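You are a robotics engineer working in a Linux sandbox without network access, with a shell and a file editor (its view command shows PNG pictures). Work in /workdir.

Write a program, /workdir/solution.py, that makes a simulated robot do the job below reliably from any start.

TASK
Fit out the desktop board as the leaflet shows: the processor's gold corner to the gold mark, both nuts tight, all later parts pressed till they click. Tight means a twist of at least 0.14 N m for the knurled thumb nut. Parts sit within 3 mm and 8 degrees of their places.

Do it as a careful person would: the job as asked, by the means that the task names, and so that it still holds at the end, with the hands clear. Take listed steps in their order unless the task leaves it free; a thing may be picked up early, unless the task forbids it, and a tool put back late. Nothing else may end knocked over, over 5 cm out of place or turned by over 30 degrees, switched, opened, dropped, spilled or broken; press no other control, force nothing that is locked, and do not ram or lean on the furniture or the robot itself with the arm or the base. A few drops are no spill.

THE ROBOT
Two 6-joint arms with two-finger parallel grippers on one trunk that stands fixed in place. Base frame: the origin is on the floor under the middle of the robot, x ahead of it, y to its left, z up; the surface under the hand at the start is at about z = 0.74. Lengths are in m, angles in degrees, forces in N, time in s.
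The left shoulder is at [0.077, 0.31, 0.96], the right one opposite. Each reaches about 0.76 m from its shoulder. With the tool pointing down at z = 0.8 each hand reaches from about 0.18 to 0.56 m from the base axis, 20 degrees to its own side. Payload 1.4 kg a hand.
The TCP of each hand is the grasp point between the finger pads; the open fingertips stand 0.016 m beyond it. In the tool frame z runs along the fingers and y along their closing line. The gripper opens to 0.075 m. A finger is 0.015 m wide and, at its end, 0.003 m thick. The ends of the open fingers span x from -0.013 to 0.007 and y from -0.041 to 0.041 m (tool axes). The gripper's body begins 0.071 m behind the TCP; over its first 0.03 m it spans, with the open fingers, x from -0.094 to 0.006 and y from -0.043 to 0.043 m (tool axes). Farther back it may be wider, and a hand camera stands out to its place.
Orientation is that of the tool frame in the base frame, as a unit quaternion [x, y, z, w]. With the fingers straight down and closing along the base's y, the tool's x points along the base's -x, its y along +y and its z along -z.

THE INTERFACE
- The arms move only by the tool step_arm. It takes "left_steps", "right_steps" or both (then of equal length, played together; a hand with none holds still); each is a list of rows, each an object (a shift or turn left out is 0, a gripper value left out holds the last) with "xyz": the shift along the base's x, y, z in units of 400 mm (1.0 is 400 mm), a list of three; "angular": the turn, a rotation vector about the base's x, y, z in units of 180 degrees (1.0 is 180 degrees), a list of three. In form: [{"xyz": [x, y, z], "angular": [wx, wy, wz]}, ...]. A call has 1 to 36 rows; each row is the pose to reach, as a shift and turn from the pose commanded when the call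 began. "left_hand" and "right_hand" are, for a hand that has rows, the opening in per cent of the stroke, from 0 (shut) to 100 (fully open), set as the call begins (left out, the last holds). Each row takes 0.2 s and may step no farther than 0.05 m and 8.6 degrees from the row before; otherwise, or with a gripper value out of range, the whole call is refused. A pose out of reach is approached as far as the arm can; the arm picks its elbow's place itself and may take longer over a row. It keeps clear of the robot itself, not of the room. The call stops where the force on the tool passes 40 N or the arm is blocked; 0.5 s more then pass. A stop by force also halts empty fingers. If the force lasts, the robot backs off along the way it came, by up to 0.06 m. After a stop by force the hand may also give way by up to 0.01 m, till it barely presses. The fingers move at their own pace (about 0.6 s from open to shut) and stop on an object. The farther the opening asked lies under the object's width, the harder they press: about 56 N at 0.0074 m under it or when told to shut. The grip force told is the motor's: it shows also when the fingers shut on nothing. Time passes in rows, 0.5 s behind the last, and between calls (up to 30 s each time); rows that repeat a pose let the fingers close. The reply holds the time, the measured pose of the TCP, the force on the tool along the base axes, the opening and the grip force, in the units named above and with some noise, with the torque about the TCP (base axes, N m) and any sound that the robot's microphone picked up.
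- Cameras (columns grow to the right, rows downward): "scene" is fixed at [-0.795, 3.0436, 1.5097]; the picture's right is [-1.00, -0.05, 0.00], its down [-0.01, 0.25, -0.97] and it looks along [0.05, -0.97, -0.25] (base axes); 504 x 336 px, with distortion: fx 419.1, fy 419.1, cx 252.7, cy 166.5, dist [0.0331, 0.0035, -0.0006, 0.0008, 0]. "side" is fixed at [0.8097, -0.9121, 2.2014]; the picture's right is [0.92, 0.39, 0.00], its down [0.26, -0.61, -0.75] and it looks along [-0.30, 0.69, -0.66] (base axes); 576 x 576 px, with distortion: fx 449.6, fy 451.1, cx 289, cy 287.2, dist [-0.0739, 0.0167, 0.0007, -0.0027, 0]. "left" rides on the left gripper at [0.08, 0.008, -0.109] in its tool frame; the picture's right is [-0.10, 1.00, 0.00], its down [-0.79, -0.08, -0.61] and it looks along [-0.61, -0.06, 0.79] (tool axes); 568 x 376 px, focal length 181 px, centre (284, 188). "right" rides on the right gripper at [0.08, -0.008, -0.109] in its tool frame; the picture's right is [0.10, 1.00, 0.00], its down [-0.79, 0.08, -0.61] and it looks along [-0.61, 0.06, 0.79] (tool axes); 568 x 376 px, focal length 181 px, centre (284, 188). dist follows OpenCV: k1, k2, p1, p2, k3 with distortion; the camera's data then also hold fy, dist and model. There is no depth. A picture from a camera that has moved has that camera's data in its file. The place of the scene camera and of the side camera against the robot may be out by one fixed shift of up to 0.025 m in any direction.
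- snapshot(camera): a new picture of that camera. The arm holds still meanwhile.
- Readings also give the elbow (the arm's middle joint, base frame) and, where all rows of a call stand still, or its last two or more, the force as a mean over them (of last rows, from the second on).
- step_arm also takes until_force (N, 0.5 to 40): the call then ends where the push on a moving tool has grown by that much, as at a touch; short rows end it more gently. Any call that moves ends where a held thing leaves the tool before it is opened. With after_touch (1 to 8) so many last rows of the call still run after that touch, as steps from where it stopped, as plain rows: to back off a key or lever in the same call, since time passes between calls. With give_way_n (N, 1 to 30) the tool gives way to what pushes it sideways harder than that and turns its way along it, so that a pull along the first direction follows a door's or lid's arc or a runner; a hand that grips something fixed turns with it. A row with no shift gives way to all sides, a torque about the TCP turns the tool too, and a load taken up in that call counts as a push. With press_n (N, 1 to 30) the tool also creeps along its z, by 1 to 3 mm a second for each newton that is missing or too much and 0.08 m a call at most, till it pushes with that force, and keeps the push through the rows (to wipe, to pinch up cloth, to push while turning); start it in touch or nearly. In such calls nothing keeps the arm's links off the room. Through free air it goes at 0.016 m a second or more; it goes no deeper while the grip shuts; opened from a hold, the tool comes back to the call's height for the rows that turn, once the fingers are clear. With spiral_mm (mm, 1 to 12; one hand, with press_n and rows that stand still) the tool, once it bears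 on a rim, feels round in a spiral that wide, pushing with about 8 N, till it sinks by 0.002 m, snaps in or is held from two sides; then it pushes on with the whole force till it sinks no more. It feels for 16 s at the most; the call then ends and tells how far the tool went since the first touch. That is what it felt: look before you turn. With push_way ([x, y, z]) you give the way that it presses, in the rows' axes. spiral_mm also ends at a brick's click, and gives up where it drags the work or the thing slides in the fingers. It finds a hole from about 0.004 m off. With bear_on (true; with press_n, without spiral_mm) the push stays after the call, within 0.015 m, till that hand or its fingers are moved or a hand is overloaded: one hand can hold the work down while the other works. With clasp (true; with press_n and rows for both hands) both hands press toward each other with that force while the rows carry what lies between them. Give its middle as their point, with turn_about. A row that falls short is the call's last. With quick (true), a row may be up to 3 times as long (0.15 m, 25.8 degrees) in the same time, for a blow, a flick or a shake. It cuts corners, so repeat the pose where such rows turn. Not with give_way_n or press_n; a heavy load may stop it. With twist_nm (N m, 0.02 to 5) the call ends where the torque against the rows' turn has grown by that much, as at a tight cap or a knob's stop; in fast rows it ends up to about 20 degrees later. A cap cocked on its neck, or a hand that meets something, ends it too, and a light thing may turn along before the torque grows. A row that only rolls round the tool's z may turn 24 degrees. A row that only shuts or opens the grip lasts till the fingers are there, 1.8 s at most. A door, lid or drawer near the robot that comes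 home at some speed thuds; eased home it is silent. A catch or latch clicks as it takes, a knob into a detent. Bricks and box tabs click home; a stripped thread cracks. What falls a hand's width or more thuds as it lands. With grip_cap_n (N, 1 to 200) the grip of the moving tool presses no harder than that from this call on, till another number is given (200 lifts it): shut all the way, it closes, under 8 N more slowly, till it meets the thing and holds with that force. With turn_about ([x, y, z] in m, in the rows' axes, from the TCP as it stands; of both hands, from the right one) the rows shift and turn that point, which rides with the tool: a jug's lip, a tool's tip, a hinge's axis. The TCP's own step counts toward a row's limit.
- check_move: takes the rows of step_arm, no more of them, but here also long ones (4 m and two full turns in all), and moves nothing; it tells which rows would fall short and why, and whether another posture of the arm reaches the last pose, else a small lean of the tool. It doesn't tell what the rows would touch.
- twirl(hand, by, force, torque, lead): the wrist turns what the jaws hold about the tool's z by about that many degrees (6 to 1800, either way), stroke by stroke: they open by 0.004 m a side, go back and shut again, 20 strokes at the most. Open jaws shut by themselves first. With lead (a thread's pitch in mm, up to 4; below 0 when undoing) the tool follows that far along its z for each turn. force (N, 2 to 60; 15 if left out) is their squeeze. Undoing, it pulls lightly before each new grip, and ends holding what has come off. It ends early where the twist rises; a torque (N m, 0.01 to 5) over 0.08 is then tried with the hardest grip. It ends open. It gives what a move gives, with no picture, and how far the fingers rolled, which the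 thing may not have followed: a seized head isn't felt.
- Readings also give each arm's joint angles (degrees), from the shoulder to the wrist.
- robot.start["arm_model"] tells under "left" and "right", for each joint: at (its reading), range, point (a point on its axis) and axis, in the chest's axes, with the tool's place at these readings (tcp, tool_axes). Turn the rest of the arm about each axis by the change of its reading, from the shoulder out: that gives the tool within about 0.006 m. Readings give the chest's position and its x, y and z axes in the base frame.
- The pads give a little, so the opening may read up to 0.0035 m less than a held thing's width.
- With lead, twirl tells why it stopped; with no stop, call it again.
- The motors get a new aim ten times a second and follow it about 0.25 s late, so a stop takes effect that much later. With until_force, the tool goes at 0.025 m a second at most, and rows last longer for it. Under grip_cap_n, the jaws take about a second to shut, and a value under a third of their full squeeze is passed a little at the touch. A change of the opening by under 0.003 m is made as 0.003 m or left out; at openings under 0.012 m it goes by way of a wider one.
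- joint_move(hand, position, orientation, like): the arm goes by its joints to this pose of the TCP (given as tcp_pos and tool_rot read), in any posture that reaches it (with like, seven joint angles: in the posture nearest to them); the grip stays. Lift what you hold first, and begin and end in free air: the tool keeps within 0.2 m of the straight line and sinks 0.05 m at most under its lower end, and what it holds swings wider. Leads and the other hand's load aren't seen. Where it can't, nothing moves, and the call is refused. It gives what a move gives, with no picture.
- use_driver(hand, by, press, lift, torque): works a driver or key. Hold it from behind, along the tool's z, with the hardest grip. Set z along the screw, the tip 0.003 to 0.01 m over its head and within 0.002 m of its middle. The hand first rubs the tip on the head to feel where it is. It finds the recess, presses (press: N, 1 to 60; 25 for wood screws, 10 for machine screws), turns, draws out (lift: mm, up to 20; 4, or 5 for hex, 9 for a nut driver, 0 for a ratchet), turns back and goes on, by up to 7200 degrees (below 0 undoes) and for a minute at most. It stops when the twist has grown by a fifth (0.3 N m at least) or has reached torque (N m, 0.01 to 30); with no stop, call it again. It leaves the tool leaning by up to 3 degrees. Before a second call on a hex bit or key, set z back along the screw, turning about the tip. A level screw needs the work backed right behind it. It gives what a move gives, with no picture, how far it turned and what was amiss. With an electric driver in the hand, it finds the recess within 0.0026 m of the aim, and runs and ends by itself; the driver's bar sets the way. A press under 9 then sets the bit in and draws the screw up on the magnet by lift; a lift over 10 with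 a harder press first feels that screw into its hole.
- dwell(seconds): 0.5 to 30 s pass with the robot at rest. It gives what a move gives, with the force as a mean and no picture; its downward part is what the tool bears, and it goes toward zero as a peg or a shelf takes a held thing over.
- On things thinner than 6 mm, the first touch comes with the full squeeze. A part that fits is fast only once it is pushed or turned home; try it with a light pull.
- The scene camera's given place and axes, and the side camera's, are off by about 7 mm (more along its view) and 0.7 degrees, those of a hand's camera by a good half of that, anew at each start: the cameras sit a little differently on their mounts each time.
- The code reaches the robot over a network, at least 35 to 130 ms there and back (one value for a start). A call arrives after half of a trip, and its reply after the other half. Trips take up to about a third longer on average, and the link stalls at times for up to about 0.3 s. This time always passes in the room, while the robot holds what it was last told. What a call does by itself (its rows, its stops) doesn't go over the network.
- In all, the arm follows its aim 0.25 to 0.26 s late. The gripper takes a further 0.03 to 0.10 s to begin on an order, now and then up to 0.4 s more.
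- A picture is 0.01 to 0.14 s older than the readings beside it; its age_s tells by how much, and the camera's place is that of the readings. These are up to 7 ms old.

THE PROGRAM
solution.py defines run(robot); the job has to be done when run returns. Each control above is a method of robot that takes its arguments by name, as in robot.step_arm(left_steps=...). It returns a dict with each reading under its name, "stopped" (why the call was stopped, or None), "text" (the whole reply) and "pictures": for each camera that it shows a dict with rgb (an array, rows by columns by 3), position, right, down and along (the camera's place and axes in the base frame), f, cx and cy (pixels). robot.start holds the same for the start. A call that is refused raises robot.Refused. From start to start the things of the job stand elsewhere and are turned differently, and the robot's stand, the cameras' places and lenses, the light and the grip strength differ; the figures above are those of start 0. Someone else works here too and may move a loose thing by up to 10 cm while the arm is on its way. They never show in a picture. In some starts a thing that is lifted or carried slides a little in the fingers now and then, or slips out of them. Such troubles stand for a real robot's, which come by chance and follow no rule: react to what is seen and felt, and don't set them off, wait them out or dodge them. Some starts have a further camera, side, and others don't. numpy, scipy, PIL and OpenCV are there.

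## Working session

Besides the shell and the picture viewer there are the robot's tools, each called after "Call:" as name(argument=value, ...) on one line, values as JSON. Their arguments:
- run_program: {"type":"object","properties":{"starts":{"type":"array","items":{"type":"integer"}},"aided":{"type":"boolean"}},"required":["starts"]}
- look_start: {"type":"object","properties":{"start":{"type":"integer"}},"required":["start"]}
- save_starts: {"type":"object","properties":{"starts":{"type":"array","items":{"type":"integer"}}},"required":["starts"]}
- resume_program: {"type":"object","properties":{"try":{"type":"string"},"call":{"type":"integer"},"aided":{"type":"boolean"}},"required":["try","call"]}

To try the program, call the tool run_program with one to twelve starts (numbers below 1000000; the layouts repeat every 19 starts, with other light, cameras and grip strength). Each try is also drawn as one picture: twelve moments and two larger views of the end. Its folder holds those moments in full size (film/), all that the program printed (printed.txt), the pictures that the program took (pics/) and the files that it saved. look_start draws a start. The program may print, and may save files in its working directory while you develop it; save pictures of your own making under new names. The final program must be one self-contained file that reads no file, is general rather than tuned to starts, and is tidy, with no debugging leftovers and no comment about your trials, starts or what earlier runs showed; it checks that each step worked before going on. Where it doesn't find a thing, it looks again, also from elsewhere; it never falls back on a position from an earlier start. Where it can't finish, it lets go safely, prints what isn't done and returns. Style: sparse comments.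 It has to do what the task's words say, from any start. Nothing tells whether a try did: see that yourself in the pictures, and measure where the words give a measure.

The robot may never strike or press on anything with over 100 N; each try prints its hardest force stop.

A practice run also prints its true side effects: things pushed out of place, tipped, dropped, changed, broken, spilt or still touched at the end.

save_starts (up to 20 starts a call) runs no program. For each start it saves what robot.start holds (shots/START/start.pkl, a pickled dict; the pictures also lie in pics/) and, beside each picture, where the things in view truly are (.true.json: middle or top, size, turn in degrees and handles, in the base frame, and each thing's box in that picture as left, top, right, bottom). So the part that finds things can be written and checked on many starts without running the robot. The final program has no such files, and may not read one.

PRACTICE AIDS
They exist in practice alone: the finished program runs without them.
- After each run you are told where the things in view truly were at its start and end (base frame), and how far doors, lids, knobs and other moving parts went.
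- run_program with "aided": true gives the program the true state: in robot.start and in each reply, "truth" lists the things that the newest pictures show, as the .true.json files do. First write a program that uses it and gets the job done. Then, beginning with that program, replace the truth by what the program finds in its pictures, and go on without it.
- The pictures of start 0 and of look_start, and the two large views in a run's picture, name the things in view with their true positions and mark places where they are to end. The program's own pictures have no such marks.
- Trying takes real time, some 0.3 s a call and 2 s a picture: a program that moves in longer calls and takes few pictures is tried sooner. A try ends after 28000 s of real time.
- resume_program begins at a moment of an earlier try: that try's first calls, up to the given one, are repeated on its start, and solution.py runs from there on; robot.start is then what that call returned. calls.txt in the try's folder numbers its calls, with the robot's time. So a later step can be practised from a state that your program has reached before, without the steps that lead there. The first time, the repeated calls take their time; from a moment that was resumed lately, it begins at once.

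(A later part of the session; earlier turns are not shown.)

```bash
cd /workdir; cat src/n_look.py
```

```text
# ---------------------------------------------------------------- looking

LOOK_ALIKE = {'thumb nut', 'buzzer'}
HARD_TO_SEE = {'long heat sink', 'drive heat sink', 'clock cell', 'video card'}


def about(T, point, covariance):
    """The covariance of a pose from one about a point, both in the outer axes."""
    A = carry(T[:3, 3] - point)
    return A @ covariance @ A.T


def lying_doubt(part, T, across, up, tilt, yaw):
    if part.sight is not part.kind:
        tilt, yaw = 0.2, 0.8
    return about(T, apply(T, part.model.middle), spread(np.array([across, across, up]), np.array([tilt, tilt, yaw])))


def uncover(view, point):
    """Leaves only so much of the other arm masked as is nearer than a point."""
    eye = view.camera[:3, 3]
    view.blocked = view.palm | outline_mask(view.camera, [body for body in view.arm if norm(body.mean(0) - eye) < norm(point - eye)], 3)


class Lookout:
    """Both hands as carriers of cameras."""

    def __init__(self, robot):
        self.cal = Calibration({side: nominal_mount(side) for side in SIDE})
        self.hands = {side: Hand(robot, side, self.cal) for side in SIDE}
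        for side, hand in self.hands.items():
            hand.other = self.hands[OTHER[side]]
        self.steps, self.scene, self.watching = leaflet(), None, False
        self.kinds = [kind for step in self.steps for kind in step]

    def go(self, hand, T, terrain, opening=None):
        self.watching = False
        hand.other.park(terrain)
        hand.travel(T, terrain, opening)

    def sight_fingers(self, view):
        """Tells the calibration where the camera sits, from the fingers in its picture."""
        camera, blocked = view.camera, view.blocked
        view.camera, view.blocked = self.cal.mount(view.side), blocked | (np.arange(HEIGHT) >= 232)[:, None]
        fit = Fit(fingers(view.opening), np.eye(4), spread(8, 0.8), [view],
                  rounds=(1, 1) if self.cal.fingers[view.side] else (3, 2, 1, 1))
        if fit.share > 0.6:
            noise = np.linalg.inv(fit.information + np.linalg.inv(spread(30, 5))) + spread(0.2, 0.2)
            self.cal.add_fingers(view.side, inv(view.camera) @ fit.T, np.linalg.inv(noise))
            self.cal.solve()
        view.camera, view.blocked = camera, blocked

    def sight_board(self, hand):
        """Takes a picture for the calibration and for finding things."""
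        view, cal = hand.look(), self.cal
        self.sight_fingers(view)
        hand.frame(view)
        if cal.sightings[hand.side]:
            fit = Fit(BOARD, cal.board, 4 * view.doubt, [view], view.hand, (2, 1, 1))
        else:
            fit = max((Fit(BOARD, cal.board, view.doubt, [view], view.hand, (3, 2, 2, 1, 1), T)
                       for T in search_board(view)[:2] + [cal.board]), key=lambda f: f.share)
        note('sight', hand.side, fit.share, fit.count)
        if fit.share > 0.55 and fit.count > 60:
            cal.add_board(view, fit)
            view.board = inv(view.camera) @ fit.T
            cal.solve(3)
        return view

    def board_in(self, hand, view, lows=()):
        """Fits the board to a picture. The hand keeps the last pose that it made out from its present place.

        A hand that bears on something is higher than it reads, so that the board may seem to lie lower by one of lows."""
        scene, held = self.scene, [(h.part.model, h.load) for h in self.hands.values() if h.part is not None]
        start = scene.board if hand.board is None else hand.board
        shift = start @ inv(scene.board)
        others = view.hand + held + [(model, shift @ T) for model, T in scene.things()]
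        fitted = lambda doubt, rounds, T: Fit(BOARD, scene.board, 4 * view.doubt + doubt, [view], others, rounds, T)
        fits = [fitted(spread(1, 0.1), (2, 1, 1), start)] + [fitted(spread(3, 0.3), (2, 1, 1), shifted(start, -low * Z)) for low in lows]
        if max(f.share for f in fits) < 0.58:
            fits.append(fitted(spread(4, 0.4), (4, 3, 2, 1, 1), start))
        fit = max(fits, key=lambda f: f.share + 0.03 * (f is fits[0]))
        hand.board = fit.T if fit.share > 0.33 and fit.count > 40 else start
        note('board', fit.share, fit.count, difference(fit.T, scene.board), len(fits))
        return fit

    def look(self, hand):
        """A picture taken in free air, which also serves the calibration."""
        view = hand.look()
        fit = self.board_in(hand, view)
        if fit.share > 0.6 and fit.count > 150:
            relative = inv(view.camera) @ fit.T
            self.cal.add_board(view, fit)
            self.cal.solve(1)
            hand.frame(view)
            hand.board = view.camera @ relative
        return view

    def unsteadiness(self, view, T):
        """The covariance of a pose, as a picture shows it, that comes from the doubt about the camera's place."""
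        return about(T, self.cal.board[:3, 3], view.doubt)

    def viewpoints(self, hand, terrain, target, distance):
        """Free poses of the tool that show a place, each with its readings and the cost of its distance and posture."""
        radial, mount = np.arctan2(*(target - shoulder(hand.side))[1::-1]), self.cal.mount(hand.side)
        yaw, tilt, roll, right, down, far = np.random.default_rng(0).uniform(
            (-50 * DEG, -20 * DEG, -108 * DEG, -0.8, -0.75, 0), (50 * DEG, 70 * DEG, 108 * DEG, 0.8, -0.2, 1), (12000, 6)).T
        R, far = pointing(radial + yaw, tilt, roll), 1 + 1.3 * far ** 2
        sight = (R @ mount[:3, :3] @ np.c_[right, down, 1 + 0 * far][..., None])[..., 0]
        sight /= norm(sight)[:, None]
        T = pose(R, target - sight * (distance * far)[:, None] - R @ mount[:3, 3])
        q, room = self.cal.reach(hand.side, T)
        cost = 2 * (far - 1) + 0.6 * right ** 2 + 2 * (down + 0.3) ** 2 + 0.1 * norm(q - hand.q) + 0.1 * abs(roll)
        ok = np.flatnonzero(room > 6 * DEG)
        for balls in (hand.balls(0.075)[::7], hand.balls(0.075)):
            ok = ok[terrain.headroom(T[ok], balls) > hand.ROOM + 0.001]
        return T[ok], q[ok], cost[ok], sight[ok]

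    def viewpoint(self, hand, terrain, target, distance, unlike=(), along=Z):
        """The cost and the tool's pose for a steep, free view of a place, unlike some others and fairly along an axis."""
        T, _, cost, sight = self.viewpoints(hand, terrain, target, distance)
        ray = target - sight[:, None] * np.linspace(0.03, distance, 25)[:, None]
        cost = cost + 4 * (1 + sight[:, 2]) + 3 * (terrain.distance(ray).min(1) < 0.003) + 6 * lack(abs(sight @ along), 0.75)
        for view in unlike:
            cost += 3 * lack(norm(target - sight * distance - view.camera[:3, 3]), distance)
        return (cost.min(), T[cost.argmin()]) if len(cost) else (np.inf, None)

    def crossing_view(self, holder, tool, terrain, unlike=()):
        """The other tool's pose for a view of the held part that adds the most to the holder's own, if there is one."""
        hand, kind, load = holder.other, holder.part.kind, tool @ holder.grasp.G[0]
        target, mount = apply(load, kind.model.middle * (1, 1, 0.7)), self.cal.mount(holder.other.side)
        T, q, cost, sight = self.viewpoints(hand, terrain, target, 0.13 + 0.5 * kind.radius)
        own = target - (tool @ self.cal.mount(holder.side))[:3, 3]
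        cost = cost / 2 - np.log(1.01 - (sight @ own / norm(own)) ** 2) + 2 * lack(-sight[:, 2], 0.5)
        for other in unlike:
            cost += 4 * lack(norm((T @ mount)[:, :3, 3] - (other @ mount)[:3, 3]), 0.12)
        ok = np.argsort(cost)
        ok = ok[hand.room(q[ok], terrain, 0.075, 0.035) > hand.ROOM][:600] if len(ok) else ok
        seen = in_view(kind, load, (T[ok] @ mount)[:, :3, 3], [(tool, holder.opening)], terrain)
        return T[ok[np.argmin(cost[ok] - 2 * np.log(seen + 0.01))]] if len(ok) else None

    def table_places(self, side):
        return apply(self.cal.board, np.array([(0.12, 0.2, 0), (0.2, 0.3, 0), (0.08, 0.37, 0), (-0.16, 0.33, 0), (-0.17, 0.1, 0)]) * (1, SIDE[side], 1))

    def survey(self):
        cal, views = self.cal, []
        overhead = Terrain([], 0.83)
        self.hands['left'].drive([self.hands['left'].parking])
        for side in ('right', 'left'):
            hand, s = self.hands[side], SIDE[side]
            hand.travel(pose(pointing(-15 * s * DEG, 25 * DEG), (0.44, 0.09 * s - 0.05, 0.95)), overhead)
            views.append(self.sight_board(hand))
            for yaw, tilt, roll, (x, y, z) in ((45, 10, -50, (-0.07, 0.07, 0.9)), (10, 45, 20, (0.05, 0.09, 0.9)),
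                                               (30, 15, 80, (-0.08, 0.1, 0.91))):
                T = pose(pointing(-s * yaw * DEG, tilt * DEG, -s * roll * DEG), cal.board[:3, 3] * (1, 1, 0) + (x, s * y, z))
                while cal.reach(side, T)[1] < 6 * DEG:
                    T = shifted(T, 0.03 * (shoulder(side) - T[:3, 3]) * (1, 1, 0))
                hand.travel(T, overhead)
                views.append(self.sight_board(hand))
            if len(cal.sightings[side]) < 2:
                raise Stuck('the board was not found')
            terrain = Terrain([(Model([box((160, 400), 640, (0, 300), WHITE)]), cal.board)], 0.825)
            for place in self.table_places(side):
                hand.travel(self.viewpoint(hand, terrain, place, 0.22)[1], terrain)
                views.append(self.sight_board(hand))
            hand.park(terrain)
        for view in views:
            self.hands[view.side].frame(view)
        self.scene = Scene(cal.board, self.kinds, views)
        self.take_stock(views)

    def take_stock(self, views):
        """Finds all loose parts anew, with closer looks at what is in doubt or was out of sight."""
        scene, visited = self.scene, [np.zeros(3)]
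        loose = [part for part in scene.parts if part.state == 'loose']
        scene.find(loose, views)
        for rounds in range(4):
            before = len(views)
            note('stock', ' '.join('%s(%d,%d)%.2f' % (p.kind.name[:6], *p.middle[:2] * 1e3, p.trust) if p.T is not None else p.kind.name + '?' for p in loose))
            for part in loose:
                if part.T is not None and part.trust < (1 if part.kind.name in LOOK_ALIKE else 0.45):
                    close = self.close_up(part, ())
                    views = views + close
                    if close and not self.examine(part, close):
                        part.trust = 0
            if rounds < 3 and any(part.trust < 0.3 for part in loose):
                scene.find([part for part in loose if part.trust < 0.3], views)
                for place in sorted(scene.unexplained(views), key=lambda p: p[1]) * any(part.trust < 0.3 for part in loose):
                    if norm(np.array(visited) - place).min() > 0.045:
                        visited.append(place)
                        views = views + self.glance(place, 0.16)
                scene.find([part for part in loose if part.trust < 0.3], views)
            if len(views) == before:
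                break
        return views

    def glance(self, place, distance, *wishes):
        """A picture of a place from close by, with the free hand that sees it best, as a list of one or none."""
        terrain = self.scene.terrain()
        (_, T), hand = min(((self.viewpoint(hand, terrain, place, distance, *wishes), hand) for hand in self.hands.values()
                            if hand.part is None), key=lambda o: o[0][0] + norm(place - shoulder(o[1].side)))
        if T is None:
            return []
        self.go(hand, T, terrain, 0.075)
        return [self.look(hand)]

    def close_up(self, part, unlike):
        along = part.T[:3, 2] if part.kind.name == 'buzzer' else Z
        return self.glance(part.middle, 0.125 + 0.7 * part.kind.radius, unlike, along)

    def best_fit(self, part, views, place, reach, but):
        """The merit of the part's best fit near a place, which is over 1 if it passes, and its pose."""
        scene, kind, around = self.scene, part.kind, self.scene.around(but)
        others, guesses = lambda view: view.hand + around, [(part.T, 1)]
        leaning = lambda T: part.state == 'astray' or 0.07 < abs(T[2, :3]).sum() - 1 and kind.turns
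        doubts = lambda T: (((2, 2, 3, 3), (6, 4, 12, 12)) if leaning(T) else
                            ((3, 0.7, 0.5, 1.5), (7, 1, 2, 3)) if part.state == 'home' else ((3, 0.7, 1.5, 6), (5, 1, 4, 12)))
        known = part.trust == 1 and part.T is not None and norm(part.middle - place) < 0.001
        if part.state == 'astray':
            guesses = [(part.T, part.trust)] + scene.fallen(part, views, 0.15)
        if part.state == 'loose' and not (known and kind.name == 'clock cell' and not part.misses):
            found = scene.search(kind, views, place, reach + 0.15 * kind.radius, scene.hider(but), 4)
            found = [(T, share) for T, _, share in found if share > max(0.12, found[0][2] - 0.25)]
            guesses = [(scene.settle(kind, T), share) for T, share in found]
            guesses += [(scene.settle(kind, T, TABLE_Z + 0.008), share)
                        for (T, share), (high, _) in zip(found, guesses) if high[2, 3] > T[2, 3] + 0.004]
            if known and all(kind.apart(T, part.T)[1] > 15 * DEG for T, _ in guesses):
                guesses.append((part.T, max([0.15] + [share - 0.1 for _, share in found])))
        fits = [(seek(part.sight, T, *[lying_doubt(part, T, *doubt) + self.unsteadiness(views[0], T) for doubt in doubts(T)], views, others), share)
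                for T, share in guesses]
        fits.sort(key=lambda f: -f[0].worth - 0.5 * f[1] - 0.08 * kind.lies_as_usual(f[0].T))
        note('examine', kind.name, [(f.look, f.share, share) for f, share in fits], fits and fits[0][0].T, fits and err(part, fits[0][0].T), view=views[-1], show=[(part.model, f.T) for f, _ in fits])
        if not fits or not fits[0][0].sure or fits[0][0].look + fits[0][1] / 2 < 0.65 - 0.15 * known:
            return 0, None
        fit = fits[0][0]
        if part.state == 'home' and kind.name == 'memory stick' and fit.look < 0.78:
            return 0, None
        still = known and np.less(kind.apart(fit.T, part.T), (0.005, 10 * DEG)).all()
        strict = (part.state == 'loose' or part.state == 'astray' and not known) and kind.name not in HARD_TO_SEE and not still
        return (fit.look + fit.share / 2) / (0.95 if strict else 0.72), dot_up(kind, fit.T, views, others)

    def examine(self, part, views):
        """Sets the part's pose from close pictures, or that of another part that turns out to lie there. Tells whether it is there."""
        place, rivals = part.middle, {}
        found = [(*self.best_fit(part, views, place, 0.006, [part]), part)]
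        if part.state == 'loose' and found[0][0] < 1.25:
            for other in sorted(self.scene.parts, key=lambda p: -p.trust):
                alike = {part.kind.name, other.kind.name} <= LOOK_ALIKE
                if other.state == 'loose' and other.kind is not part.kind and (alike or other.T is None and other.kind.name not in HARD_TO_SEE):
                    rivals[other.kind] = other
            found += [(*self.best_fit(other, views, place, 0.014, [part, other]), other) for other in rivals.values()]
        merit, T, winner = max(found, key=lambda f: f[0] - 0.12 * (f[2] is not part))
        if merit < 1 + 0.12 * (winner is not part):
            return False
        winner.T, winner.trust = T, 1
        if winner is not part:
            part.decoys.append(place)
            part.lose(part.last)
        return winner is part

    def confirm(self, part, views):
        """Looks closely at where the part should be, and sets its pose. Tells whether it is there."""
        unlike = [view for view in views if norm(view.camera[:3, 3] - part.middle) < 0.2 + part.kind.radius]
        for _ in range(2):
            close = self.close_up(part, unlike) if part.T is not None else []
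            views += close
            unlike += close
            self.scene.review(close, part)
            if close and self.examine(part, close):
                self.scene.find_missing(close, 0.3)
                return True
        return False

    def wider_looks(self, last):
        """More and more pictures round a place and then of the whole table, each time with the least share that is worth a look."""
        if last is not None:
            yield self.glance(last, 0.26), 0.35
            yield [view for shift in 0.08 * np.array([X, Y, -X, -Y]) for view in self.glance(last + shift, 0.2)], 0.2
        for least in (0.15, 0.1):
            views = [view for side in SIDE for place in self.table_places(side) for view in self.glance(place, 0.1 + 0.8 * least)]
            yield self.take_stock(views), least

    def locate(self, part):
        """Sets the part's pose from close by. Where it isn't found, the search goes wider and wider."""
        scene, views = self.scene, []
        if part.T is not None:
            last, trusted = part.middle, part.trust == 1 or part.state != 'loose'
            if self.confirm(part, views):
                return
            if part.state == 'home':
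                pad = scene.pads[part.home[0]][1]
                views += [view for x in (-0.08, 0.08) for view in self.glance(apply(pad, x * X), 0.24)]
                scene.find_pad(part.home[0], views, scene.grounds(views))
                note('pad', difference(scene.pads[part.home[0]][1], pad))
                if self.confirm(part, views):
                    return
            part.decoys += [last] * (not trusted)
            part.lose(last)
        last = part.last
        for more, least in self.wider_looks(last):
            views += more
            for _ in range(2):
                if part.T is None:
                    scene.find_missing(views[-24:], least)
                    for T, share in scene.fallen(part, views[-10:], least - 0.04)[:1] if part.T is None else ():
                        part.T, part.trust, part.state = T, share, 'astray'
                    note('refind', least, part.T, part.state)
                if part.T is not None:
                    place = part.middle
                    if self.confirm(part, views):
                        return
                    part.decoys.append(place)
                    part.lose(last)
            part.decoys = part.decoys * (least > 0.15)
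        raise Stuck('the %s was not found' % part.kind.name)

    def in_hand(self, hand, views, around):
        """Measures how the hand holds its part, which may also have swung round in the fingers. The first view is its own."""
        kind, tool, n = hand.part.kind, views[0].tool, len(views)
        axes, T, others = np.kron(np.eye(2), tool[:3, :3]), tool @ hand.prior, lambda view: view.hand + around
        doubts = lambda T: [about(T, apply(tool, ANCHOR), axes @ spread(np.array(shift), np.array(angle)) @ axes.T) for shift, angle in (
            ((1.2 * n, 0.4, n), (0.5 * n, 1.5, 0.5 * n)), ((4, 0.6, 4), (3, 7, 3)))]
        for view in views:
            uncover(view, apply(T, kind.model.middle))
        fit = seek(kind, T, *doubts(T), views, others)
        if not fit.sure and fit.seen > 0.3:
            swung = [tool @ pose(ry(angle), ANCHOR) @ shifted(hand.prior, -ANCHOR) for angle in np.radians((-65, -42, -20, 20, 42, 65))]
            better = max((seek(kind, T, *doubts(T), views, others) for T in swung), key=lambda f: f.worth)
            note('swung', '%.2f/%.2f/%.1f' % (better.look, better.share, better.seen), difference(inv(tool) @ better.T, hand.prior))
            if better.sure and better.look > max(0.55, fit.look + 0.2):
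                fit, fit.surprise = better, True
        for view in views: note('in hand', '%.2f/%.2f/%.1f' % (fit.look, fit.share, fit.seen) + '!' * fit.surprise, difference(inv(tool) @ fit.T, hand.prior), view=view, show=[(hand.part.model, fit.T)])
        hand.unsure = 0 if fit.sure or fit.seen < 0.3 else hand.unsure + 1
        if fit.surprise and not fit.sure:
            hand.grasp.G[0] = hand.prior
            return fit
        righted = dot_up(kind, fit.T, views, others, 0.1)
        hand.grasp.G[0] = inv(tool) @ righted
        if fit.surprise or righted is not fit.T:
            hand.prior = hand.grasp.G[0].copy()
        return fit

    def watch(self, holder, tool, terrain, unlike=()):
        """Sets the free hand where its camera shows the held part from another side."""
        hand, T = holder.other, self.crossing_view(holder, tool, terrain, unlike)
        note('watch', T)
        self.watching = T is not None
        if self.watching:
            hand.travel(T, terrain, 0.075)

    def side_views(self, hand, board):
        """The watching hand's picture, if there is one, placed to agree with this pose of the board."""
        if not self.watching:
            return []
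        view = hand.other.look()
        fit = self.board_in(hand.other, view)
        shift = board @ inv(hand.other.board)
        view.camera, view.hand[0] = shift @ view.camera, (view.hand[0][0], shift @ view.tool)
        return [view] * bool(fit.share > 0.45 and fit.count > 80)

    def sight_seat(self, hand, free=False, lows=()):
        """Measures the held part and the board together. Tells the board's pose and the part's fit."""
        view, scene = self.look(hand) if free else hand.look(), self.scene
        if not free:
            self.board_in(hand, view, lows)
        board = hand.board
        seated = [(p.model, board @ inv(scene.board) @ p.T) for p in scene.parts if p.state == 'seated']
        return board, self.in_hand(hand, [view] + self.side_views(hand, board), [(BOARD, board)] + seated)
```

```bash
cd /workdir; cat tools/sum.py | head -60; ls runs | tail -15; cat src/m_hand.py
```

```text
# sum.py RUNPREFIX [part-prefix]: one line per part
import sys,glob,re
tab={}
for run in sorted(glob.glob('/workdir/runs/%s*'%sys.argv[1])):
    s=run.split('start')[1];cur=None
    for l in open(run+'/notes.txt'):
        m=re.match(r'(\d+) \d+s (.*)',l)
        if not m: continue
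        n,t=int(m[1]),m[2]
        if t.startswith('====='): cur=[s,n,'',n];tab.setdefault(t[6:-2],[]).append(cur);continue
        if cur is None: continue
        cur[3]=n
        for k,c in(('pick ','P'),('shut ','s'),('hand over','H'),('peck','k'),('lay down','L'),('SLIP','<SLIP>'),('STUCK','!'),('FAILED',' FAIL'),('pressed','p'),('refind','r'),('stock','S'),('plan inf','i'),('DROPPED','<DROP>'),('pad ','d'),('no click','n'),('TIME',' TIME'),('drag ','D'),('gone','g')):
            if t.startswith(k): cur[2]+=c
        if t.startswith('!!') and('blocked' in t or 'passed its limit' in t) and 'torque' not in t: cur[2]+='#'
        if 'thud' in t: cur[2]+='T'
for k,v in tab.items():
    if len(sys.argv)>2 and not k.startswith(sys.argv[2]): continue
    print(k+':',' | '.join('%s@%d+%d %s'%(s,a,b-a,re.sub(r'(.)\1{2,}',lambda m:m[1]+str(len(m[0])),e)) for s,a,e,b in v))
051_start167
051_start169
051_start170
052_start171
052_start172
052_start173
052_start175
052_start177
052_start178
052_start181
052_start182
052_start184
052_start187
052_start188
052_start189


# ---------------------------------------------------------------- moving a hand

SHUT, SHOULDER = 0.00005, np.eye(6)[1]


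class Stuck(Exception):
    """A step can't be finished."""


class Slipped(Exception):
    """A part has left the fingers."""

    def __init__(self, hand):
        super().__init__()
        self.hand = hand


class Hand(Arm):
    """An arm with its gripper, camera and load, in true terms."""

    RUN = DEG * np.array([1.2, 2.5, 2.2, 2.2, 2, 2])
    SIGNS = np.array(list(itertools.product((1, -1), repeat=6)))
    ROOM = 0.018

    def __init__(self, robot, side, cal):
        super().__init__(robot, side)
        self.cal, self.part, self.grasp, self.board = cal, None, None, None
        self.droop, self.runs, self.unsure, self.cast = np.zeros(6), 0, 0, np.ones(3)
        self.parking = ik(side, pose(pointing(35 * SIDE[side] * DEG), (0.27, 0.45 * SIDE[side], 0.98)))[0]

    @property
    def tool(self):
        return self.cal.tool(self.side, self.q, self.lag)

    def tools(self, path):
        """The tool's poses along a path of readings."""
        return self.cal.tool(self.side, path)

    @property
    def load(self):
        """The pose of the held part."""
        return self.tool @ self.grasp.G[0]

    def balls(self, opening=None):
        balls = hand_balls(self.opening if opening is None else opening)
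        if self.part is None:
            return balls
        return np.vstack([balls, np.pad(apply(self.grasp.G[0], self.part.kind.hull), ((0, 0), (0, 1)))])

    def room(self, path, terrain, opening=None, berth=0.015):
        """The distance from things and, less a berth, from the other arm, along a path of readings."""
        if len(path) > 500:
            return np.concatenate([self.room(half, terrain, opening, berth) for half in np.array_split(path, 2)])
        tools, balls, other = self.tools(path), self.balls(opening), self.other
        links = np.pad(link_balls(self.side, path), ((0, 0), (0, 0), (0, 1)), constant_values=LINK_RADIUS)
        theirs = link_balls(other.side, other.q)
        own = np.concatenate([np.dstack([apply(tools, balls[::3, :3]), np.tile(balls[::3, 3], (len(path), 1))]), links], 1)
        gaps = np.minimum(np.minimum(*hand_distance(apply(inv(other.tool), own[..., :3]), other.opening)),
                          norm(own[..., None, :3] - theirs).min(-1) - LINK_RADIUS)
        if other.part is not None:
            gaps = np.minimum(gaps, norm(own[..., None, :3] - apply(other.tool, other.balls()[-60::3, :3])).min(-1))
        wrists = np.minimum(norm(links[:, -1:, :3] - theirs[:-2]).min(1), norm(links[:, :-2, :3] - theirs[-1]).min(1)) - 0.14
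        mast = norm(own[..., :2]) - own[..., 3] - 0.09
        return np.min([terrain.headroom(tools, balls), np.minimum((gaps - own[..., 3]).min(1), wrists) - berth, mast.min(1)], 0)

    def play(self, path, opening=None, **options):
        reply = super().play(path, opening, **options)
        if self.part is not None and opening is None and (self.opening < SHUT or 'left the' in (reply['stopped'] or '')):
            raise Slipped(self)
        return reply

    def follow(self, aims, pace=1.0, **options):
        path = [self.aim]
        for aim in np.clip(aims, LOW - 1.5 * DEG, HIGH + 1.5 * DEG):
            path += self.ramp(path[-1], aim, pace)
        if abs(path[-1] - path[-2]).max() > 4 * DEG:
            path[-1:] = path[-2] + np.outer((0.6, 0.9, 1), path[-1] - path[-2])
        return self.play(path[1:], **options)

    def drive(self, aims, **options):
        """Goes through some aims. The other hand makes way if it is idle and the robot finds it too near."""
        reply, other = self.follow(aims, **options), self.other
        if 'other arm' in reply['text'] and self.part is not None and other.part is None:
            away = (shoulder(other.side) - other.tool[:3, 3]) * (1, 1, 0)
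            other.follow(other.ahead(other.line(other.tool, shifted(other.tool, 0.03 * away / norm(away) + 0.02 * Z), 0.012)))
            reply = self.follow(aims[-1:], **options)
        return reply

    def ahead(self, path):
        """The aims that lead the joints along a path against their friction."""
        sag, band = friction(self.side, path[0])
        pull, aims = np.clip((self.aim - self.q - self.droop - sag) / band, -1, 1), []
        for before, q in zip(path, path[1:]):
            pull = np.where(abs(q - before) < 0.02 * DEG, pull, np.sign(q - before))
            aims.append(self.aim_for(q, pull))
        return aims

    def aim_for(self, q, pull=0):
        sag, band = friction(self.side, q)
        return q + self.droop + sag + pull * band

    def line(self, start, end, step):
        """Readings along the straight way between two poses."""
        change = difference(end, start)
        shares = np.linspace(0, 1, 2 + int(max(norm(change[:3]) / step, norm(change[3:]) / (5 * DEG))))
        poses = np.array([moved(start, change * share) for share in shares])
        path = self.cal.reach(self.side, poses)[0]
        fixes = [self.cal.readings(self.side, poses[k]) - path[k] for k in (0, -1)]
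        return path + fixes[0] + np.outer(shares, fixes[1] - fixes[0])

    def glide(self, T, step=0.008, **options):
        path = self.line(self.tool, T, step)
        path[0] = self.q
        return self.drive(self.ahead(path), **options)

    def way_up(self, q, terrain, opening):
        """Readings from q upward to where the hand is well clear of everything: straight up, or else by the way with the most room."""
        start, balls, rises, found = self.tools(q[None])[0], self.balls(opening), np.arange(12)[:, None] * 0.015, []
        inward = (shoulder(self.side) - start[:3, 3]) * (1, 1, 0)
        for way in (Z, None, Z + 0.5 * inward, Z - start[:3, 2] * (1, 1, 0), Z + 1.5 * inward):
            if way is None:
                path = q + SHOULDER * rises / jacobian(self.side, q)[2, 1]
                reach = path[:, 1] - LOW[1]
            else:
                path, reach = self.cal.reach(self.side, shifted(start, rises * way))
                path += q - path[0]
            tools = self.tools(path)
            clear = terrain.headroom(tools, balls) > self.ROOM + 0.002
            if clear.any() and (reach[1:clear.argmax() + 1] > 0).all():
                room = terrain.clearance(tools[:clear.argmax() + 1], balls)
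                found.append((lack(room[1:], 0.014).sum() + 0.06 * (len(room) + len(found)), path[:len(room)]))
                if way is Z and room.min() > min(room[0], 0.01) - 0.001:
                    break
        return min(found, key=lambda f: f[0])[1] if found else path[:3]

    def route(self, start, goal, terrain, opening, detour):
        """Readings from start to goal that keep clear, by way of others if need be."""
        def room(*stops):
            least = self.room(np.array(stops), terrain, opening).min()
            for a, b in zip(stops, stops[1:]):
                if least > best[0]:
                    path = np.linspace(a, b, 3 + int(abs(b - a) @ (0.55, 0.55, 0.4, 0.25, 0.25, 0.15) / 0.02))
                    least = min(least, self.room(path, terrain, opening).min())
            return least

        needed = min(self.ROOM, self.room(np.array([start, goal]), terrain, opening).min() - 0.002)
        best, chance, rise = (-1, None), np.random.default_rng(detour), DEG * np.array([0, -22, 8, 0, 0, 0])
        for size in [0] * (not detour) + list(np.linspace(0.2, 3, 70)) + list(np.linspace(0.05, 1.5, 60)):
            shake = chance.normal(size=(2, 6)) * DEG * (8, 5, 8, 10, 10, 15) * size
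            ends = [start + (goal - start) * share for share in np.sort(chance.uniform(-0.1, 1.1, 2))]
            vias = np.clip(ends + rise * min(size, 1.3) + shake, np.maximum(LOW, -115 * DEG) + 8 * DEG, HIGH - 8 * DEG)
            stops = [start, *vias, goal] if size else [start, goal]
            best = max(best, (room(*stops), stops), key=lambda way: way[0])
            if best[0] > needed:
                break
        if best[0] < min(needed, 0.005):
            raise Stuck('the %s arm finds no free way' % self.side)
        return best[1]

    def travel(self, goal, terrain, opening=None):
        """Goes to a pose, or to joint readings, over everything on the way. Where the robot balks, it tries a slow detour."""
        goal = goal if goal.ndim == 1 else self.cal.readings(self.side, goal)
        self.board = None
        for detour in range(3):
            widest, self.droop, self.runs = max(self.opening, opening or 0), np.zeros(6), 0
            up, down = self.way_up(self.q, terrain, widest), self.way_up(goal, terrain, widest)[::-1]
            across = self.route(up[-1], down[0], terrain, widest, detour)
            across = [q for a, b in zip(across, across[1:]) for q in (a + (b - a) * 3 * DEG / max(abs(b - a).max(), 6 * DEG), b)]
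            aims = self.ahead([*up, *across, *down[1:]])
            if opening is not None and len(up) > 1:
                self.drive(aims[:len(up) - 1], rest=0)
                aims = aims[len(up) - 1:]
            reply = self.drive(aims, opening=opening, rest=4, pace=1 / (1 + detour))
            if self.adrift:
                self.stay()
            if not reply['stopped'] or 'out of reach' in reply['text'] and abs(self.q - goal).max() < 7 * DEG:
                return
            if 'out of reach' not in reply['text'] and detour:
                break
        raise Stuck('the %s arm met something on its way' % self.side)

    def park(self, terrain):
        if abs(self.q - self.parking).max() > 8 * DEG:
            self.travel(self.parking, terrain)

    def run_in(self, T, terrain, way=-Z, length=0.0):
        """Comes to a pose along a way. Each joint takes a run at it, since short moves stick."""
        if self.adrift:
            self.stay()
            self.droop, self.runs = np.zeros(6), 0
        path = self.line(shifted(T, -way * length), T, 0.004)
        moving = abs(path[-1] - path[0]) > 1 * DEG
        path[:, ~moving] = path[-1, ~moving]
        trend = self.cal.readings(self.side, T) - self.cal.readings(self.side, shifted(T, -way * max(length, 0.01)))
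        signs = self.SIGNS[((self.SIGNS * trend > 0) | ~(moving | (np.arange(6) == 1) & (way[2] < -0.9))).all(1)]
        runs = signs * np.maximum(self.RUN - abs(path[-1] - path[0]), 0.3 * self.RUN)
        tools = self.tools((path[0] - runs[:, None] * np.array([0.3, 0.6, 1])[:, None]).reshape(-1, 6))
        room = terrain.clearance(tools, self.balls()).reshape(len(runs), 3)
        back = tools[2::3, :3, 3] - T[:3, 3]
        cost = norm(np.cross(back, way)) + 0.5 * back @ way - 4 * np.minimum(room - (0.002, 0.004, 0.006), 0).sum(1)
        best = np.argmin(cost + (path[0, 2] - runs[:, 2] < LOW[2]))
        path += self.cal.readings(self.side, T, signs[best]) - path[-1]
        start = path[0] - runs[best]
        path = [*np.linspace(start, path[0], 5)[1:], *path[1:][:100 * bool(length)]]
        self.drive(self.ahead([self.q, start - runs[best] * 0.2]) * 2 + [self.aim_for(q, signs[best]) for q in path], rest=3)
        note('run', self.side, path[-1], self.q, signs[best], self.aim, self.part and self.part.kind.name)
        self.runs, self.adrift = self.runs + 1, self.adrift or abs(self.droop).max() > 1.9 * DEG
        self.droop = np.clip(self.droop + np.clip(path[-1] - self.q, -1.5 * DEG, 1.5 * DEG) / min(self.runs + 1, 4), -2 * DEG, 2 * DEG)

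    def bearing(self, force, point, q, pull=0):
        """The aim with which the arm, at the readings q, bears down on a point with a force."""
        return self.aim_for(q, pull) - force * jacobian(self.side, q, point)[2] / STIFFNESS

    def push(self, point, *stages):
        """Bears down lightly. Each stage gives a force and the readings at which it is meant."""
        aims = [self.aim]
        for force, q in stages:
            aims += list(aims[-1] + np.outer((0.35, 0.7, 1, 1), self.bearing(force, point, q, SHOULDER) - aims[-1]))
        self.drive(aims[1:-1])

    def press(self, forces, point, q, clicks):
        """Presses harder and harder till there has been a click, each time briefly, as the joints may not lag for long."""
        for force in forces:
            if self.clicks == clicks:
                hard, light = np.clip([self.bearing(f, point, q, SHOULDER) for f in (force, 5)], LOW - 1.5 * DEG, HIGH + 1.5 * DEG)
                reply = self.play(self.ramp(self.aim, hard, 2.8) + [hard] * 2 + self.ramp(hard, light, 2.8), rest=1, quick=True)
                note('push', force, self.clicks - clicks)
                if reply['stopped']:
                    self.push(point, (5, q))

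    def relax(self, point):
        """Takes the force off but for a light touch."""
        self.drive(np.linspace(self.aim, self.bearing(3, point, self.q), 4)[1:])

    def sink(self, height, point):
        """Lowers a point with the shoulder alone, which leaves the other joints as they are. It aims beyond, lest it stick."""
        start, goal = self.q, self.q - SHOULDER * height / jacobian(self.side, self.q, point)[2, 1]
        self.drive([self.aim_for(q, SHOULDER * pull) for q, pull in zip(np.linspace(self.q, goal, 5)[1:], (1.1, 1.25, 1.4, 1.55))])
        note('sink', '%.2f %.2f %.2f' % ((goal - start)[1] / DEG, (self.q - start)[1] / DEG, friction(self.side, goal)[1][1] / DEG))
        return goal

    def grip(self, opening, **options):
        self.play([self.aim], opening=opening, **options)

    def shut(self):
        """Closes the fingers. Tells whether they press on something."""
        for _ in range(3):
            self.grip(0)
            if self.reply[self.side + '_finger_force'] > 15:
                return self.opening > SHUT
        return False

    def look(self):
        view, other = self.picture(), self.other
        view.other = other.tool, other.opening, link_balls(other.side, other.q)
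        self.frame(view)
        return view

    def frame(self, view):
        """Places a picture's camera by the present calibration, and masks what it shows of the arms."""
        view.doubt = self.cal.predict(view)
        if view.board is not None:
            view.camera = self.cal.board @ inv(view.board)
            view.tool = view.camera @ inv(self.cal.mount(self.side))
        tool, opening, links = view.other
        view.hand = [(fingers(view.opening), view.tool), (fingers(opening), tool)]
        corners = 0.04 * np.array(list(itertools.product((-1, 1), repeat=3)))
        bodies = bodies_of([(palm(opening), tool), (CAMERA_CASE, tool)]) + [centre + corners for centre in links]
        view.arm = [body for body in bodies if apply(inv(view.camera), body)[:, 2].min() > 0]
        view.palm = outline_mask(view.camera, bodies_of([(palm(view.opening), view.tool)]), 3)
        view.blocked = view.palm | outline_mask(view.camera, view.arm, 3)
        balance(view, self.cast, self.cal.board)
        self.cast = view.gain
```

```bash
cd /workdir; cat src/k_grasp.py; grep -n "def drive\b\|def drive(" -A9 src/c_models.py; grep -n "def long_sink" -A6 src/c_models.py; cat tools/dev.py; cat src/z_dev.py | sed -n 60,131p
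```

```text
# ---------------------------------------------------------------- ways to hold a part

ANCHOR = np.array([-1, 0, 12]) * MM
WIDEST = 0.0695


def lack(value, enough):
    return np.maximum(1 - value / enough, 0) ** 2


def finger_face():
    """Points of a finger's inner face as x, setback and z. The pad's come first, then a guard around it."""
    pad = [(x, 0, z) for z in np.arange(13.6, -9, -2) for x in np.arange(4.5, -8, -2.4)]
    guard = [(x, 1.3, z) for z in np.arange(17, -13, -5) for x in (8, 0.88 * z - 23)] + [(x, 1.3, 17) for x in (-4, 0, 4)]
    guard += [(x, 1.3 - 0.05 * (z + 12), z) for z in np.arange(-12, -60, -9) for x in np.linspace(7, 0.88 * z - 22, 5)]
    return np.array(pad + guard) * MM, len(pad)


def anchors(low, high, narrow):
    """Places for the fingertip on a face: along its middle lines, at its corners and along its long edges."""
    insets = np.array([-1, 1.5, 4, 7, 12]) * MM
    middle, half = (low + high) / 2, (high - low) / 2
    steps = [[s * (h - inset) for inset in insets if inset < h - MM for s in (1, -1)] * (not thin)
             for h, thin in zip(half, narrow)]
    places = [(0, 0)] + [(u, 0) for u in steps[0]] + [(0, v) for v in steps[1]]
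    places += [(u, v) for u in steps[0][2:8] for v in steps[1][2:8] if abs(half[0] - abs(u) - half[1] + abs(v)) < MM]
    for k in (0, 1):
        if half[k] > 0.025:
            places += [(along, across)[::1 - 2 * k] for along in half[k] * np.array([-0.6, 0.6]) for across in steps[1 - k][2::]]
    return middle + np.array(places)


class Grasps:
    """Poses of a part in the tool frame, each with the fingers' distance, a cost, and how much farther they may open."""

    def __init__(self, G, width, cost, play):
        self.G, self.width, self.cost, self.play = G, width, cost, play

    def __getitem__(self, index):
        return Grasps(self.G[index], self.width[index], self.cost[index], self.play[index])

    def __len__(self):
        return len(self.cost)

    def shun(self, G):
        """Makes the grasps dear that are like one that failed."""
        alike = (self.G[:, :3, :3] * G[:3, :3]).sum((1, 2)) > 1 + 2 * np.cos(22 * DEG)
        self.cost = self.cost + 4 * alike * (norm(apply(self.G @ inv(G), ANCHOR) - ANCHOR) < 0.012)

    def leaning(self, angle):
        """Deep grasps on a standing card's top edge, come at aslant. The card swings square as the fingers shut."""
        at = apply(inv(self.G), ANCHOR - 0.005 * Z)
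        fits = (abs(self.G[:, 1, 0]) > 0.99) & (self.G[:, 2, 2] < -0.85) & (abs(at[:, 2] - 0.057) < 0.004)
        swing = pose(ry(angle), at - at @ ry(angle).T)
        return Grasps(self.G @ swing, self.width + 0.03 * abs(angle), np.where(fits, self.cost + 1 + abs(angle), np.inf), self.play)


def tools_on(solid, axis, skews=()):
    """Sets of the tool's poses with the fingers on both sides of a solid, each with its extra cost."""
    low, high, across = solid.corners.min(0), solid.corners.max(0), [(axis + 1) % 3, (axis + 2) % 3]
    round_about = np.argmax(abs(solid.normals[-1])) if len(solid.corners) > 16 else None
    spots = anchors(low[across], high[across], [round_about not in (None, axis, k) for k in across])
    places = np.tile((low + high) / 2, (len(spots), 1))
    places[:, across] = spots
    square = np.roll(np.eye(3), axis - 1, 0) @ ry(np.arange(0, 360, 5) * DEG)
    square = np.vstack([square, square @ rz(np.pi)])
    for about, skew in [(0, 0)] + [s[1:] for s in skews if s[0] == axis]:
        R = turn(about, skew * DEG) @ (square[square[:, 2, 2] < -0.2] if skew else square)
        yield pose(R[:, None], places - (R @ ANCHOR)[:, None]).reshape(-1, 4, 4), 1.2 * bool(skew)


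def grasps_of(kind):
    found = [close_on(kind, kind.body, batch, extra) for axis in np.flatnonzero(np.ptp(kind.body[0].corners, axis=0) < WIDEST)
             for tools, extra in tools_on(kind.body[0], axis, kind.skews) for batch in np.array_split(tools, 1 + len(tools) // 2000)]
    if kind.tab:
        found.append(close_on(kind, kind.body, *next(tools_on(kind.body[1], 2))))
        G, width, cost, _ = close_on(kind, [kind.tab], *next(tools_on(kind.tab, 1)))
        guarded = np.vstack([FINGER_BALLS + shift for shift in MM * np.array([(2, 0, 1.5, 0), (-2, 0, 1.5, 0)])])
        play, free = np.zeros(len(G)), np.arange(len(G))
        for slack in np.arange(0.004, 0.0161, 0.001):
            points = np.float32(apply(inv(G[free]), opened(guarded, width.min() + slack)[:, :3]))
            for solid in kind.body:
                if solid is not kind.tab:
                    beside = (points @ np.float32(solid.normals.T) > np.float32(solid.offsets + 0.0003)).any(-1).all(-1)
                    points, free = points[beside], free[beside]
            play[free] = slack
        found.append([a[play > 0.0045] for a in (G, width, cost + 0.5 + 2 * lack(play, 0.012), play)])
    return Grasps(*[np.concatenate(a) for a in zip(*found)])


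def close_on(kind, solids, tools, extra):
    """Shuts the fingers from poses in the part's frame, and keeps the grasps that hold."""
    face, pads = finger_face()
    origins, way = np.float32(apply(tools, face * (1, 0, 1))), np.float32(tools[:, :3, 1])
    sides = np.full((2,) + origins.shape[:2], -1, np.float32)
    for solid in solids:
        slope = (way @ np.float32(solid.normals.T) + np.float32(1e-7)).T[..., None]
        crossings = np.moveaxis(np.float32(solid.offsets) - origins @ np.float32(solid.normals.T), -1, 0) / slope
        ends = np.where(slope > 0, crossings, 1).min(0), np.where(slope < 0, -crossings, 1).min(0)
        np.maximum(sides, np.array(ends) - np.float32(face[:, 1]), out=sides, where=ends[0] + ends[1] > 0)
    stops = sides.max(2)
    touch = (sides[..., :pads] > stops[..., None] - 0.001) & (stops[..., None] > -1)
    count, width = touch.sum(2), stops.sum(0)
    spots = touch @ face[:pads] / np.maximum(count, 1)[..., None]
    slant = (norm(spots[0] - spots[1]) - 0.002) / np.maximum(width, MM)
    G = inv(shifted(tools, way * (stops[0] - stops[1])[:, None] / 2))
    depth = np.minimum(0.0146 - face[:pads, 2], np.minimum(0.009 - face[:pads, 0], face[:pads, 0] + 0.012))
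    hold = np.minimum((touch * depth).max(2).min(0), 0.007)
    keep = (count.min(0) >= 4) & (hold > 0.0025) & (slant < 0.5) & (width < WIDEST)
    G, width, spots = G[keep], width[keep], spots.mean(0)[keep]
    lever = norm((apply(G, kind.model.middle) - spots) * (1, 0, 1))
    cost = extra + 10 / count.min(0)[keep] + ((0.007 - hold[keep]) / 0.003) ** 2 + lever / 0.04 + 2 * np.maximum(slant[keep], 0)
    outline = np.vstack([kind.model.corners[::1 + len(kind.model.corners) // 60], kind.skin.points[::12]])
    keep = hand_distance(apply(G, outline), width[:, None])[1].min(1) > 0.004
    return G[keep], width[keep], cost[keep], np.minimum(0.075 - width[keep], 0.016)
128:def drive():
129-    return [box(22, 80, (0, 2), (40, 90, 55)), box(21, (35, 40), (0, 2.05), GOLD, hard=False),
130-            box(18.3, (-36.4, 32.2), (2, 3.5), (215, 215, 215)), box((5.4, 9.15), (-36.4, 32.2), (2, 3.53), (40, 80, 150), hard=False)]
131-
132-
133-def drive_sink():
134-    return [box(22, 80, (0, 11), (42, 66, 116))]
135-
136-
137-def memory():
111:def long_sink_outline():
112-    return [box(14, 56, (0, 9.7), GREY), box(14, 56, (9.7, 24), np.multiply(GREY, 0.7))]
113-
114-
115:def long_sink():
116-    return [box(14, 56, (0, 9.7), GREY)] + [box(14, 1.1, (9.7, 24), GREY, (0, y)) for y in np.linspace(-27.45, 27.45, 14)]
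117-
118-
119-def cell():
120-    return [disc((0, 10), 20, 3.2, SILVER, axis=0, sides=20)]
121-
exec(open('/workdir/tools/base.py').read());exec(open('/workdir/src/z_dev.py').read())
def note(*a,view=None,show=()):
    if a[0]!='run': print(' '.join(fmt(x) for x in a))
class NoRobot:
    start=None;Refused=Exception
def job_of(run,name='state'): return resume(NoRobot(),glob.glob('runs/%s*'%run)[0]+'/%s.pkl'%name)
def put(hand,T,opening=None):
    hand.q=hand.aim=hand.cal.readings(hand.side,T)
    if opening is not None: hand.opening=opening
def synth(job,camera,extra=()):
    th=job.scene.around()+list(extra)
    for h in job.hands.values():
        th+=[(fingers(h.opening),h.tool),(palm(h.opening),h.tool)]+([(h.part.model,h.load)] if h.part else [])
    th=[(m,T) for m,T in th if apply(inv(camera)@T,m.corners)[:,2].min()>0.003 or m is BOARD]
    c,f,n,o=render(th,camera,(0,0,568,376),1);c[0]=MAT
    return np.clip(c[f],0,255).astype(np.uint8)[::-1,::-1].copy()
def view_of(d):
    v=View.__new__(View);v.__dict__.update(d);v.pixels=cv2.imdecode(d['pixels'],1);v.blocked=np.zeros((HEIGHT,WIDTH),np.uint8)
    v.hand=[(fingers(v.opening),v.tool),(fingers(v.other[1]),v.other[0])];return v
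def live(d):
    v=view_of(d);tool,opening,links=v.other
    corners=0.04*np.array(list(itertools.product((-1,1),repeat=3)))
    bodies=bodies_of([(palm(opening),tool),(CAMERA_CASE,tool)])+[c+corners for c in links]
    v.arm=[b for b in bodies if apply(inv(v.camera),b)[:,2].min()>0]
    v.palm=outline_mask(v.camera,bodies_of([(palm(v.opening),v.tool)]),3);v.blocked=v.palm|outline_mask(v.camera,v.arm,3);v.backdrop=v.strange=None
    return v
def save(job,name='state',logs=True):
    lib=job.library;job.library={};sc=job.scene
    if sc:
        for v in sc.views: v.backdrop=v.strange=None
        keep=sc.views,sc.floor;sc.floor=None
        if name!='after_survey': sc.views=[]
    dump(job,name+'.pkl');job.library=lib
    if sc: sc.views,sc.floor=keep
    if SHOTS or LOG: dump((SHOTS,LOG,RUNS),'log_%05d.pkl'%NOW[0]);SHOTS.clear();LOG.clear();RUNS.clear()
    note('saved',name,'cpu %.0f'%time.process_time(),'rss %d'%(resource.getrusage(0).ru_maxrss>>10))
def logs(run,a=0,b=99999):
    import glob
    out=[[],[],[]];first=0
    for f in sorted(glob.glob(glob.glob('/workdir/runs/%s*'%run)[0]+'/log_*.pkl')):
        last=int(f[-9:-4])
        if last>=a and first<=b:
            for o,x in zip(out,undump(f)): o+=x
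        first=last
    return out
def resume(robot,path):
    KINDS=leaflet();job=undump(path);spy=Spy(robot,job.hands['left'].robot);JOB[:]=[job]
    for h in job.hands.values(): h.robot=spy
    for k in job.kinds:
        new=[n for st in KINDS for n in st if n.name==k.name][0];k.__dict__.update(new.__dict__)
    for p in job.scene.parts: p.model=p.kind.model;p.__dict__.setdefault('presses',0);p.__dict__.setdefault('layings',0);p.drags=[d for d in p.__dict__.get('drags',[]) if isinstance(d,tuple)];p.__dict__.setdefault('fetches',0);p.__dict__.setdefault('misses',0);p.__dict__.setdefault('spent',0);p.__dict__.setdefault('pressed',[])
    job.scene.floor=Terrain([(BOARD,job.scene.board)]+job.scene.pads)
    for h in job.hands.values(): h.__dict__.setdefault('adrift',False);h.__dict__.setdefault('unsure',0);h.__dict__.setdefault('board',None)
    return job
def begin(robot):
    job=Job(Spy(robot));JOB[:]=[job];return job
def shot(view,name): cv2.imwrite(name+'.png',view.pixels[::-1,::-1,::-1])

def guard(job,f):
    import traceback
    try: f()
    except Exception as e: note('EXC',traceback.format_exc()[-500:] if not isinstance(e,Stuck) else repr(e));print('EXC',repr(e)[:200],NOW)
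    save(job)
def nth(job,name,k):
    kind=[q for q in job.kinds if q.name==name][0];return [p for p in job.scene.parts if p.kind is kind][k]

def whole(job,names=None,skip=(),budget=210,minutes=85):
    res=[]
    for step in job.steps:
        parts=[p for p in job.scene.parts if p.kind in step]
        for part in parts+parts[:1]*bool(step[0].stop):
            kind=part.kind;k=[p for p in parts if p.kind is kind].index(part)
            if names and not any(kind.name.startswith(n) for n in names) and part.state!='seated':
                job.scene.walls.append((kind.model,job.scene.board@part.seat));continue
            if part.fast or kind.name in skip or time.time()>BEGAN+minutes*60: continue
            note('=====',kind.name,k);t=NOW[0];LIMIT[:]=[t+budget+(160 if kind.stop else 0),BEGAN+minutes*60+240]
            try: job.fit_part(part)
            except (Exception,Budget) as e: note('EXC',traceback.format_exc()[-600:] if not isinstance(e,(Stuck,Budget)) else repr(e))
            LIMIT.clear();ok=part.fast or job.waits(part);res.append('%s:%d'%(kind.name[:4] if ok else kind.name[:4].upper(),NOW[0]-t))
            if not ok:
                note('FAILED' if time.time()<BEGAN+minutes*60+240 else 'TIME',kind.name)
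                if time.time()>BEGAN+minutes*60: break
                for h in job.hands.values():
                    if h.part is not None:
                        try: h.glide(shifted(h.tool,.02*Z));job.lay_down(h)
                        except Exception as e:
                            note('DROPPED',repr(e))
                            if h.part is not None: h.part.lose(None);h.part=None
                            h.grip(.075)
                if kind.name=='cooler': skip=skip+('thumb nut','fan')
                if kind.name=='thumb nut': skip=skip+('thumb nut',)
            save(job,'after_'+kind.name.replace(' ','_')+str(k or ''),False)
        if time.time()<BEGAN+minutes*60:
            LIMIT[:]=[NOW[0]+300,BEGAN+minutes*60+240]
            try: job.mend()
            except (Exception,Budget) as e: note('EXC mend',traceback.format_exc()[-600:])
            LIMIT.clear()
    note('RESULT',' '.join(res));print(' '.join(res));save(job)
```

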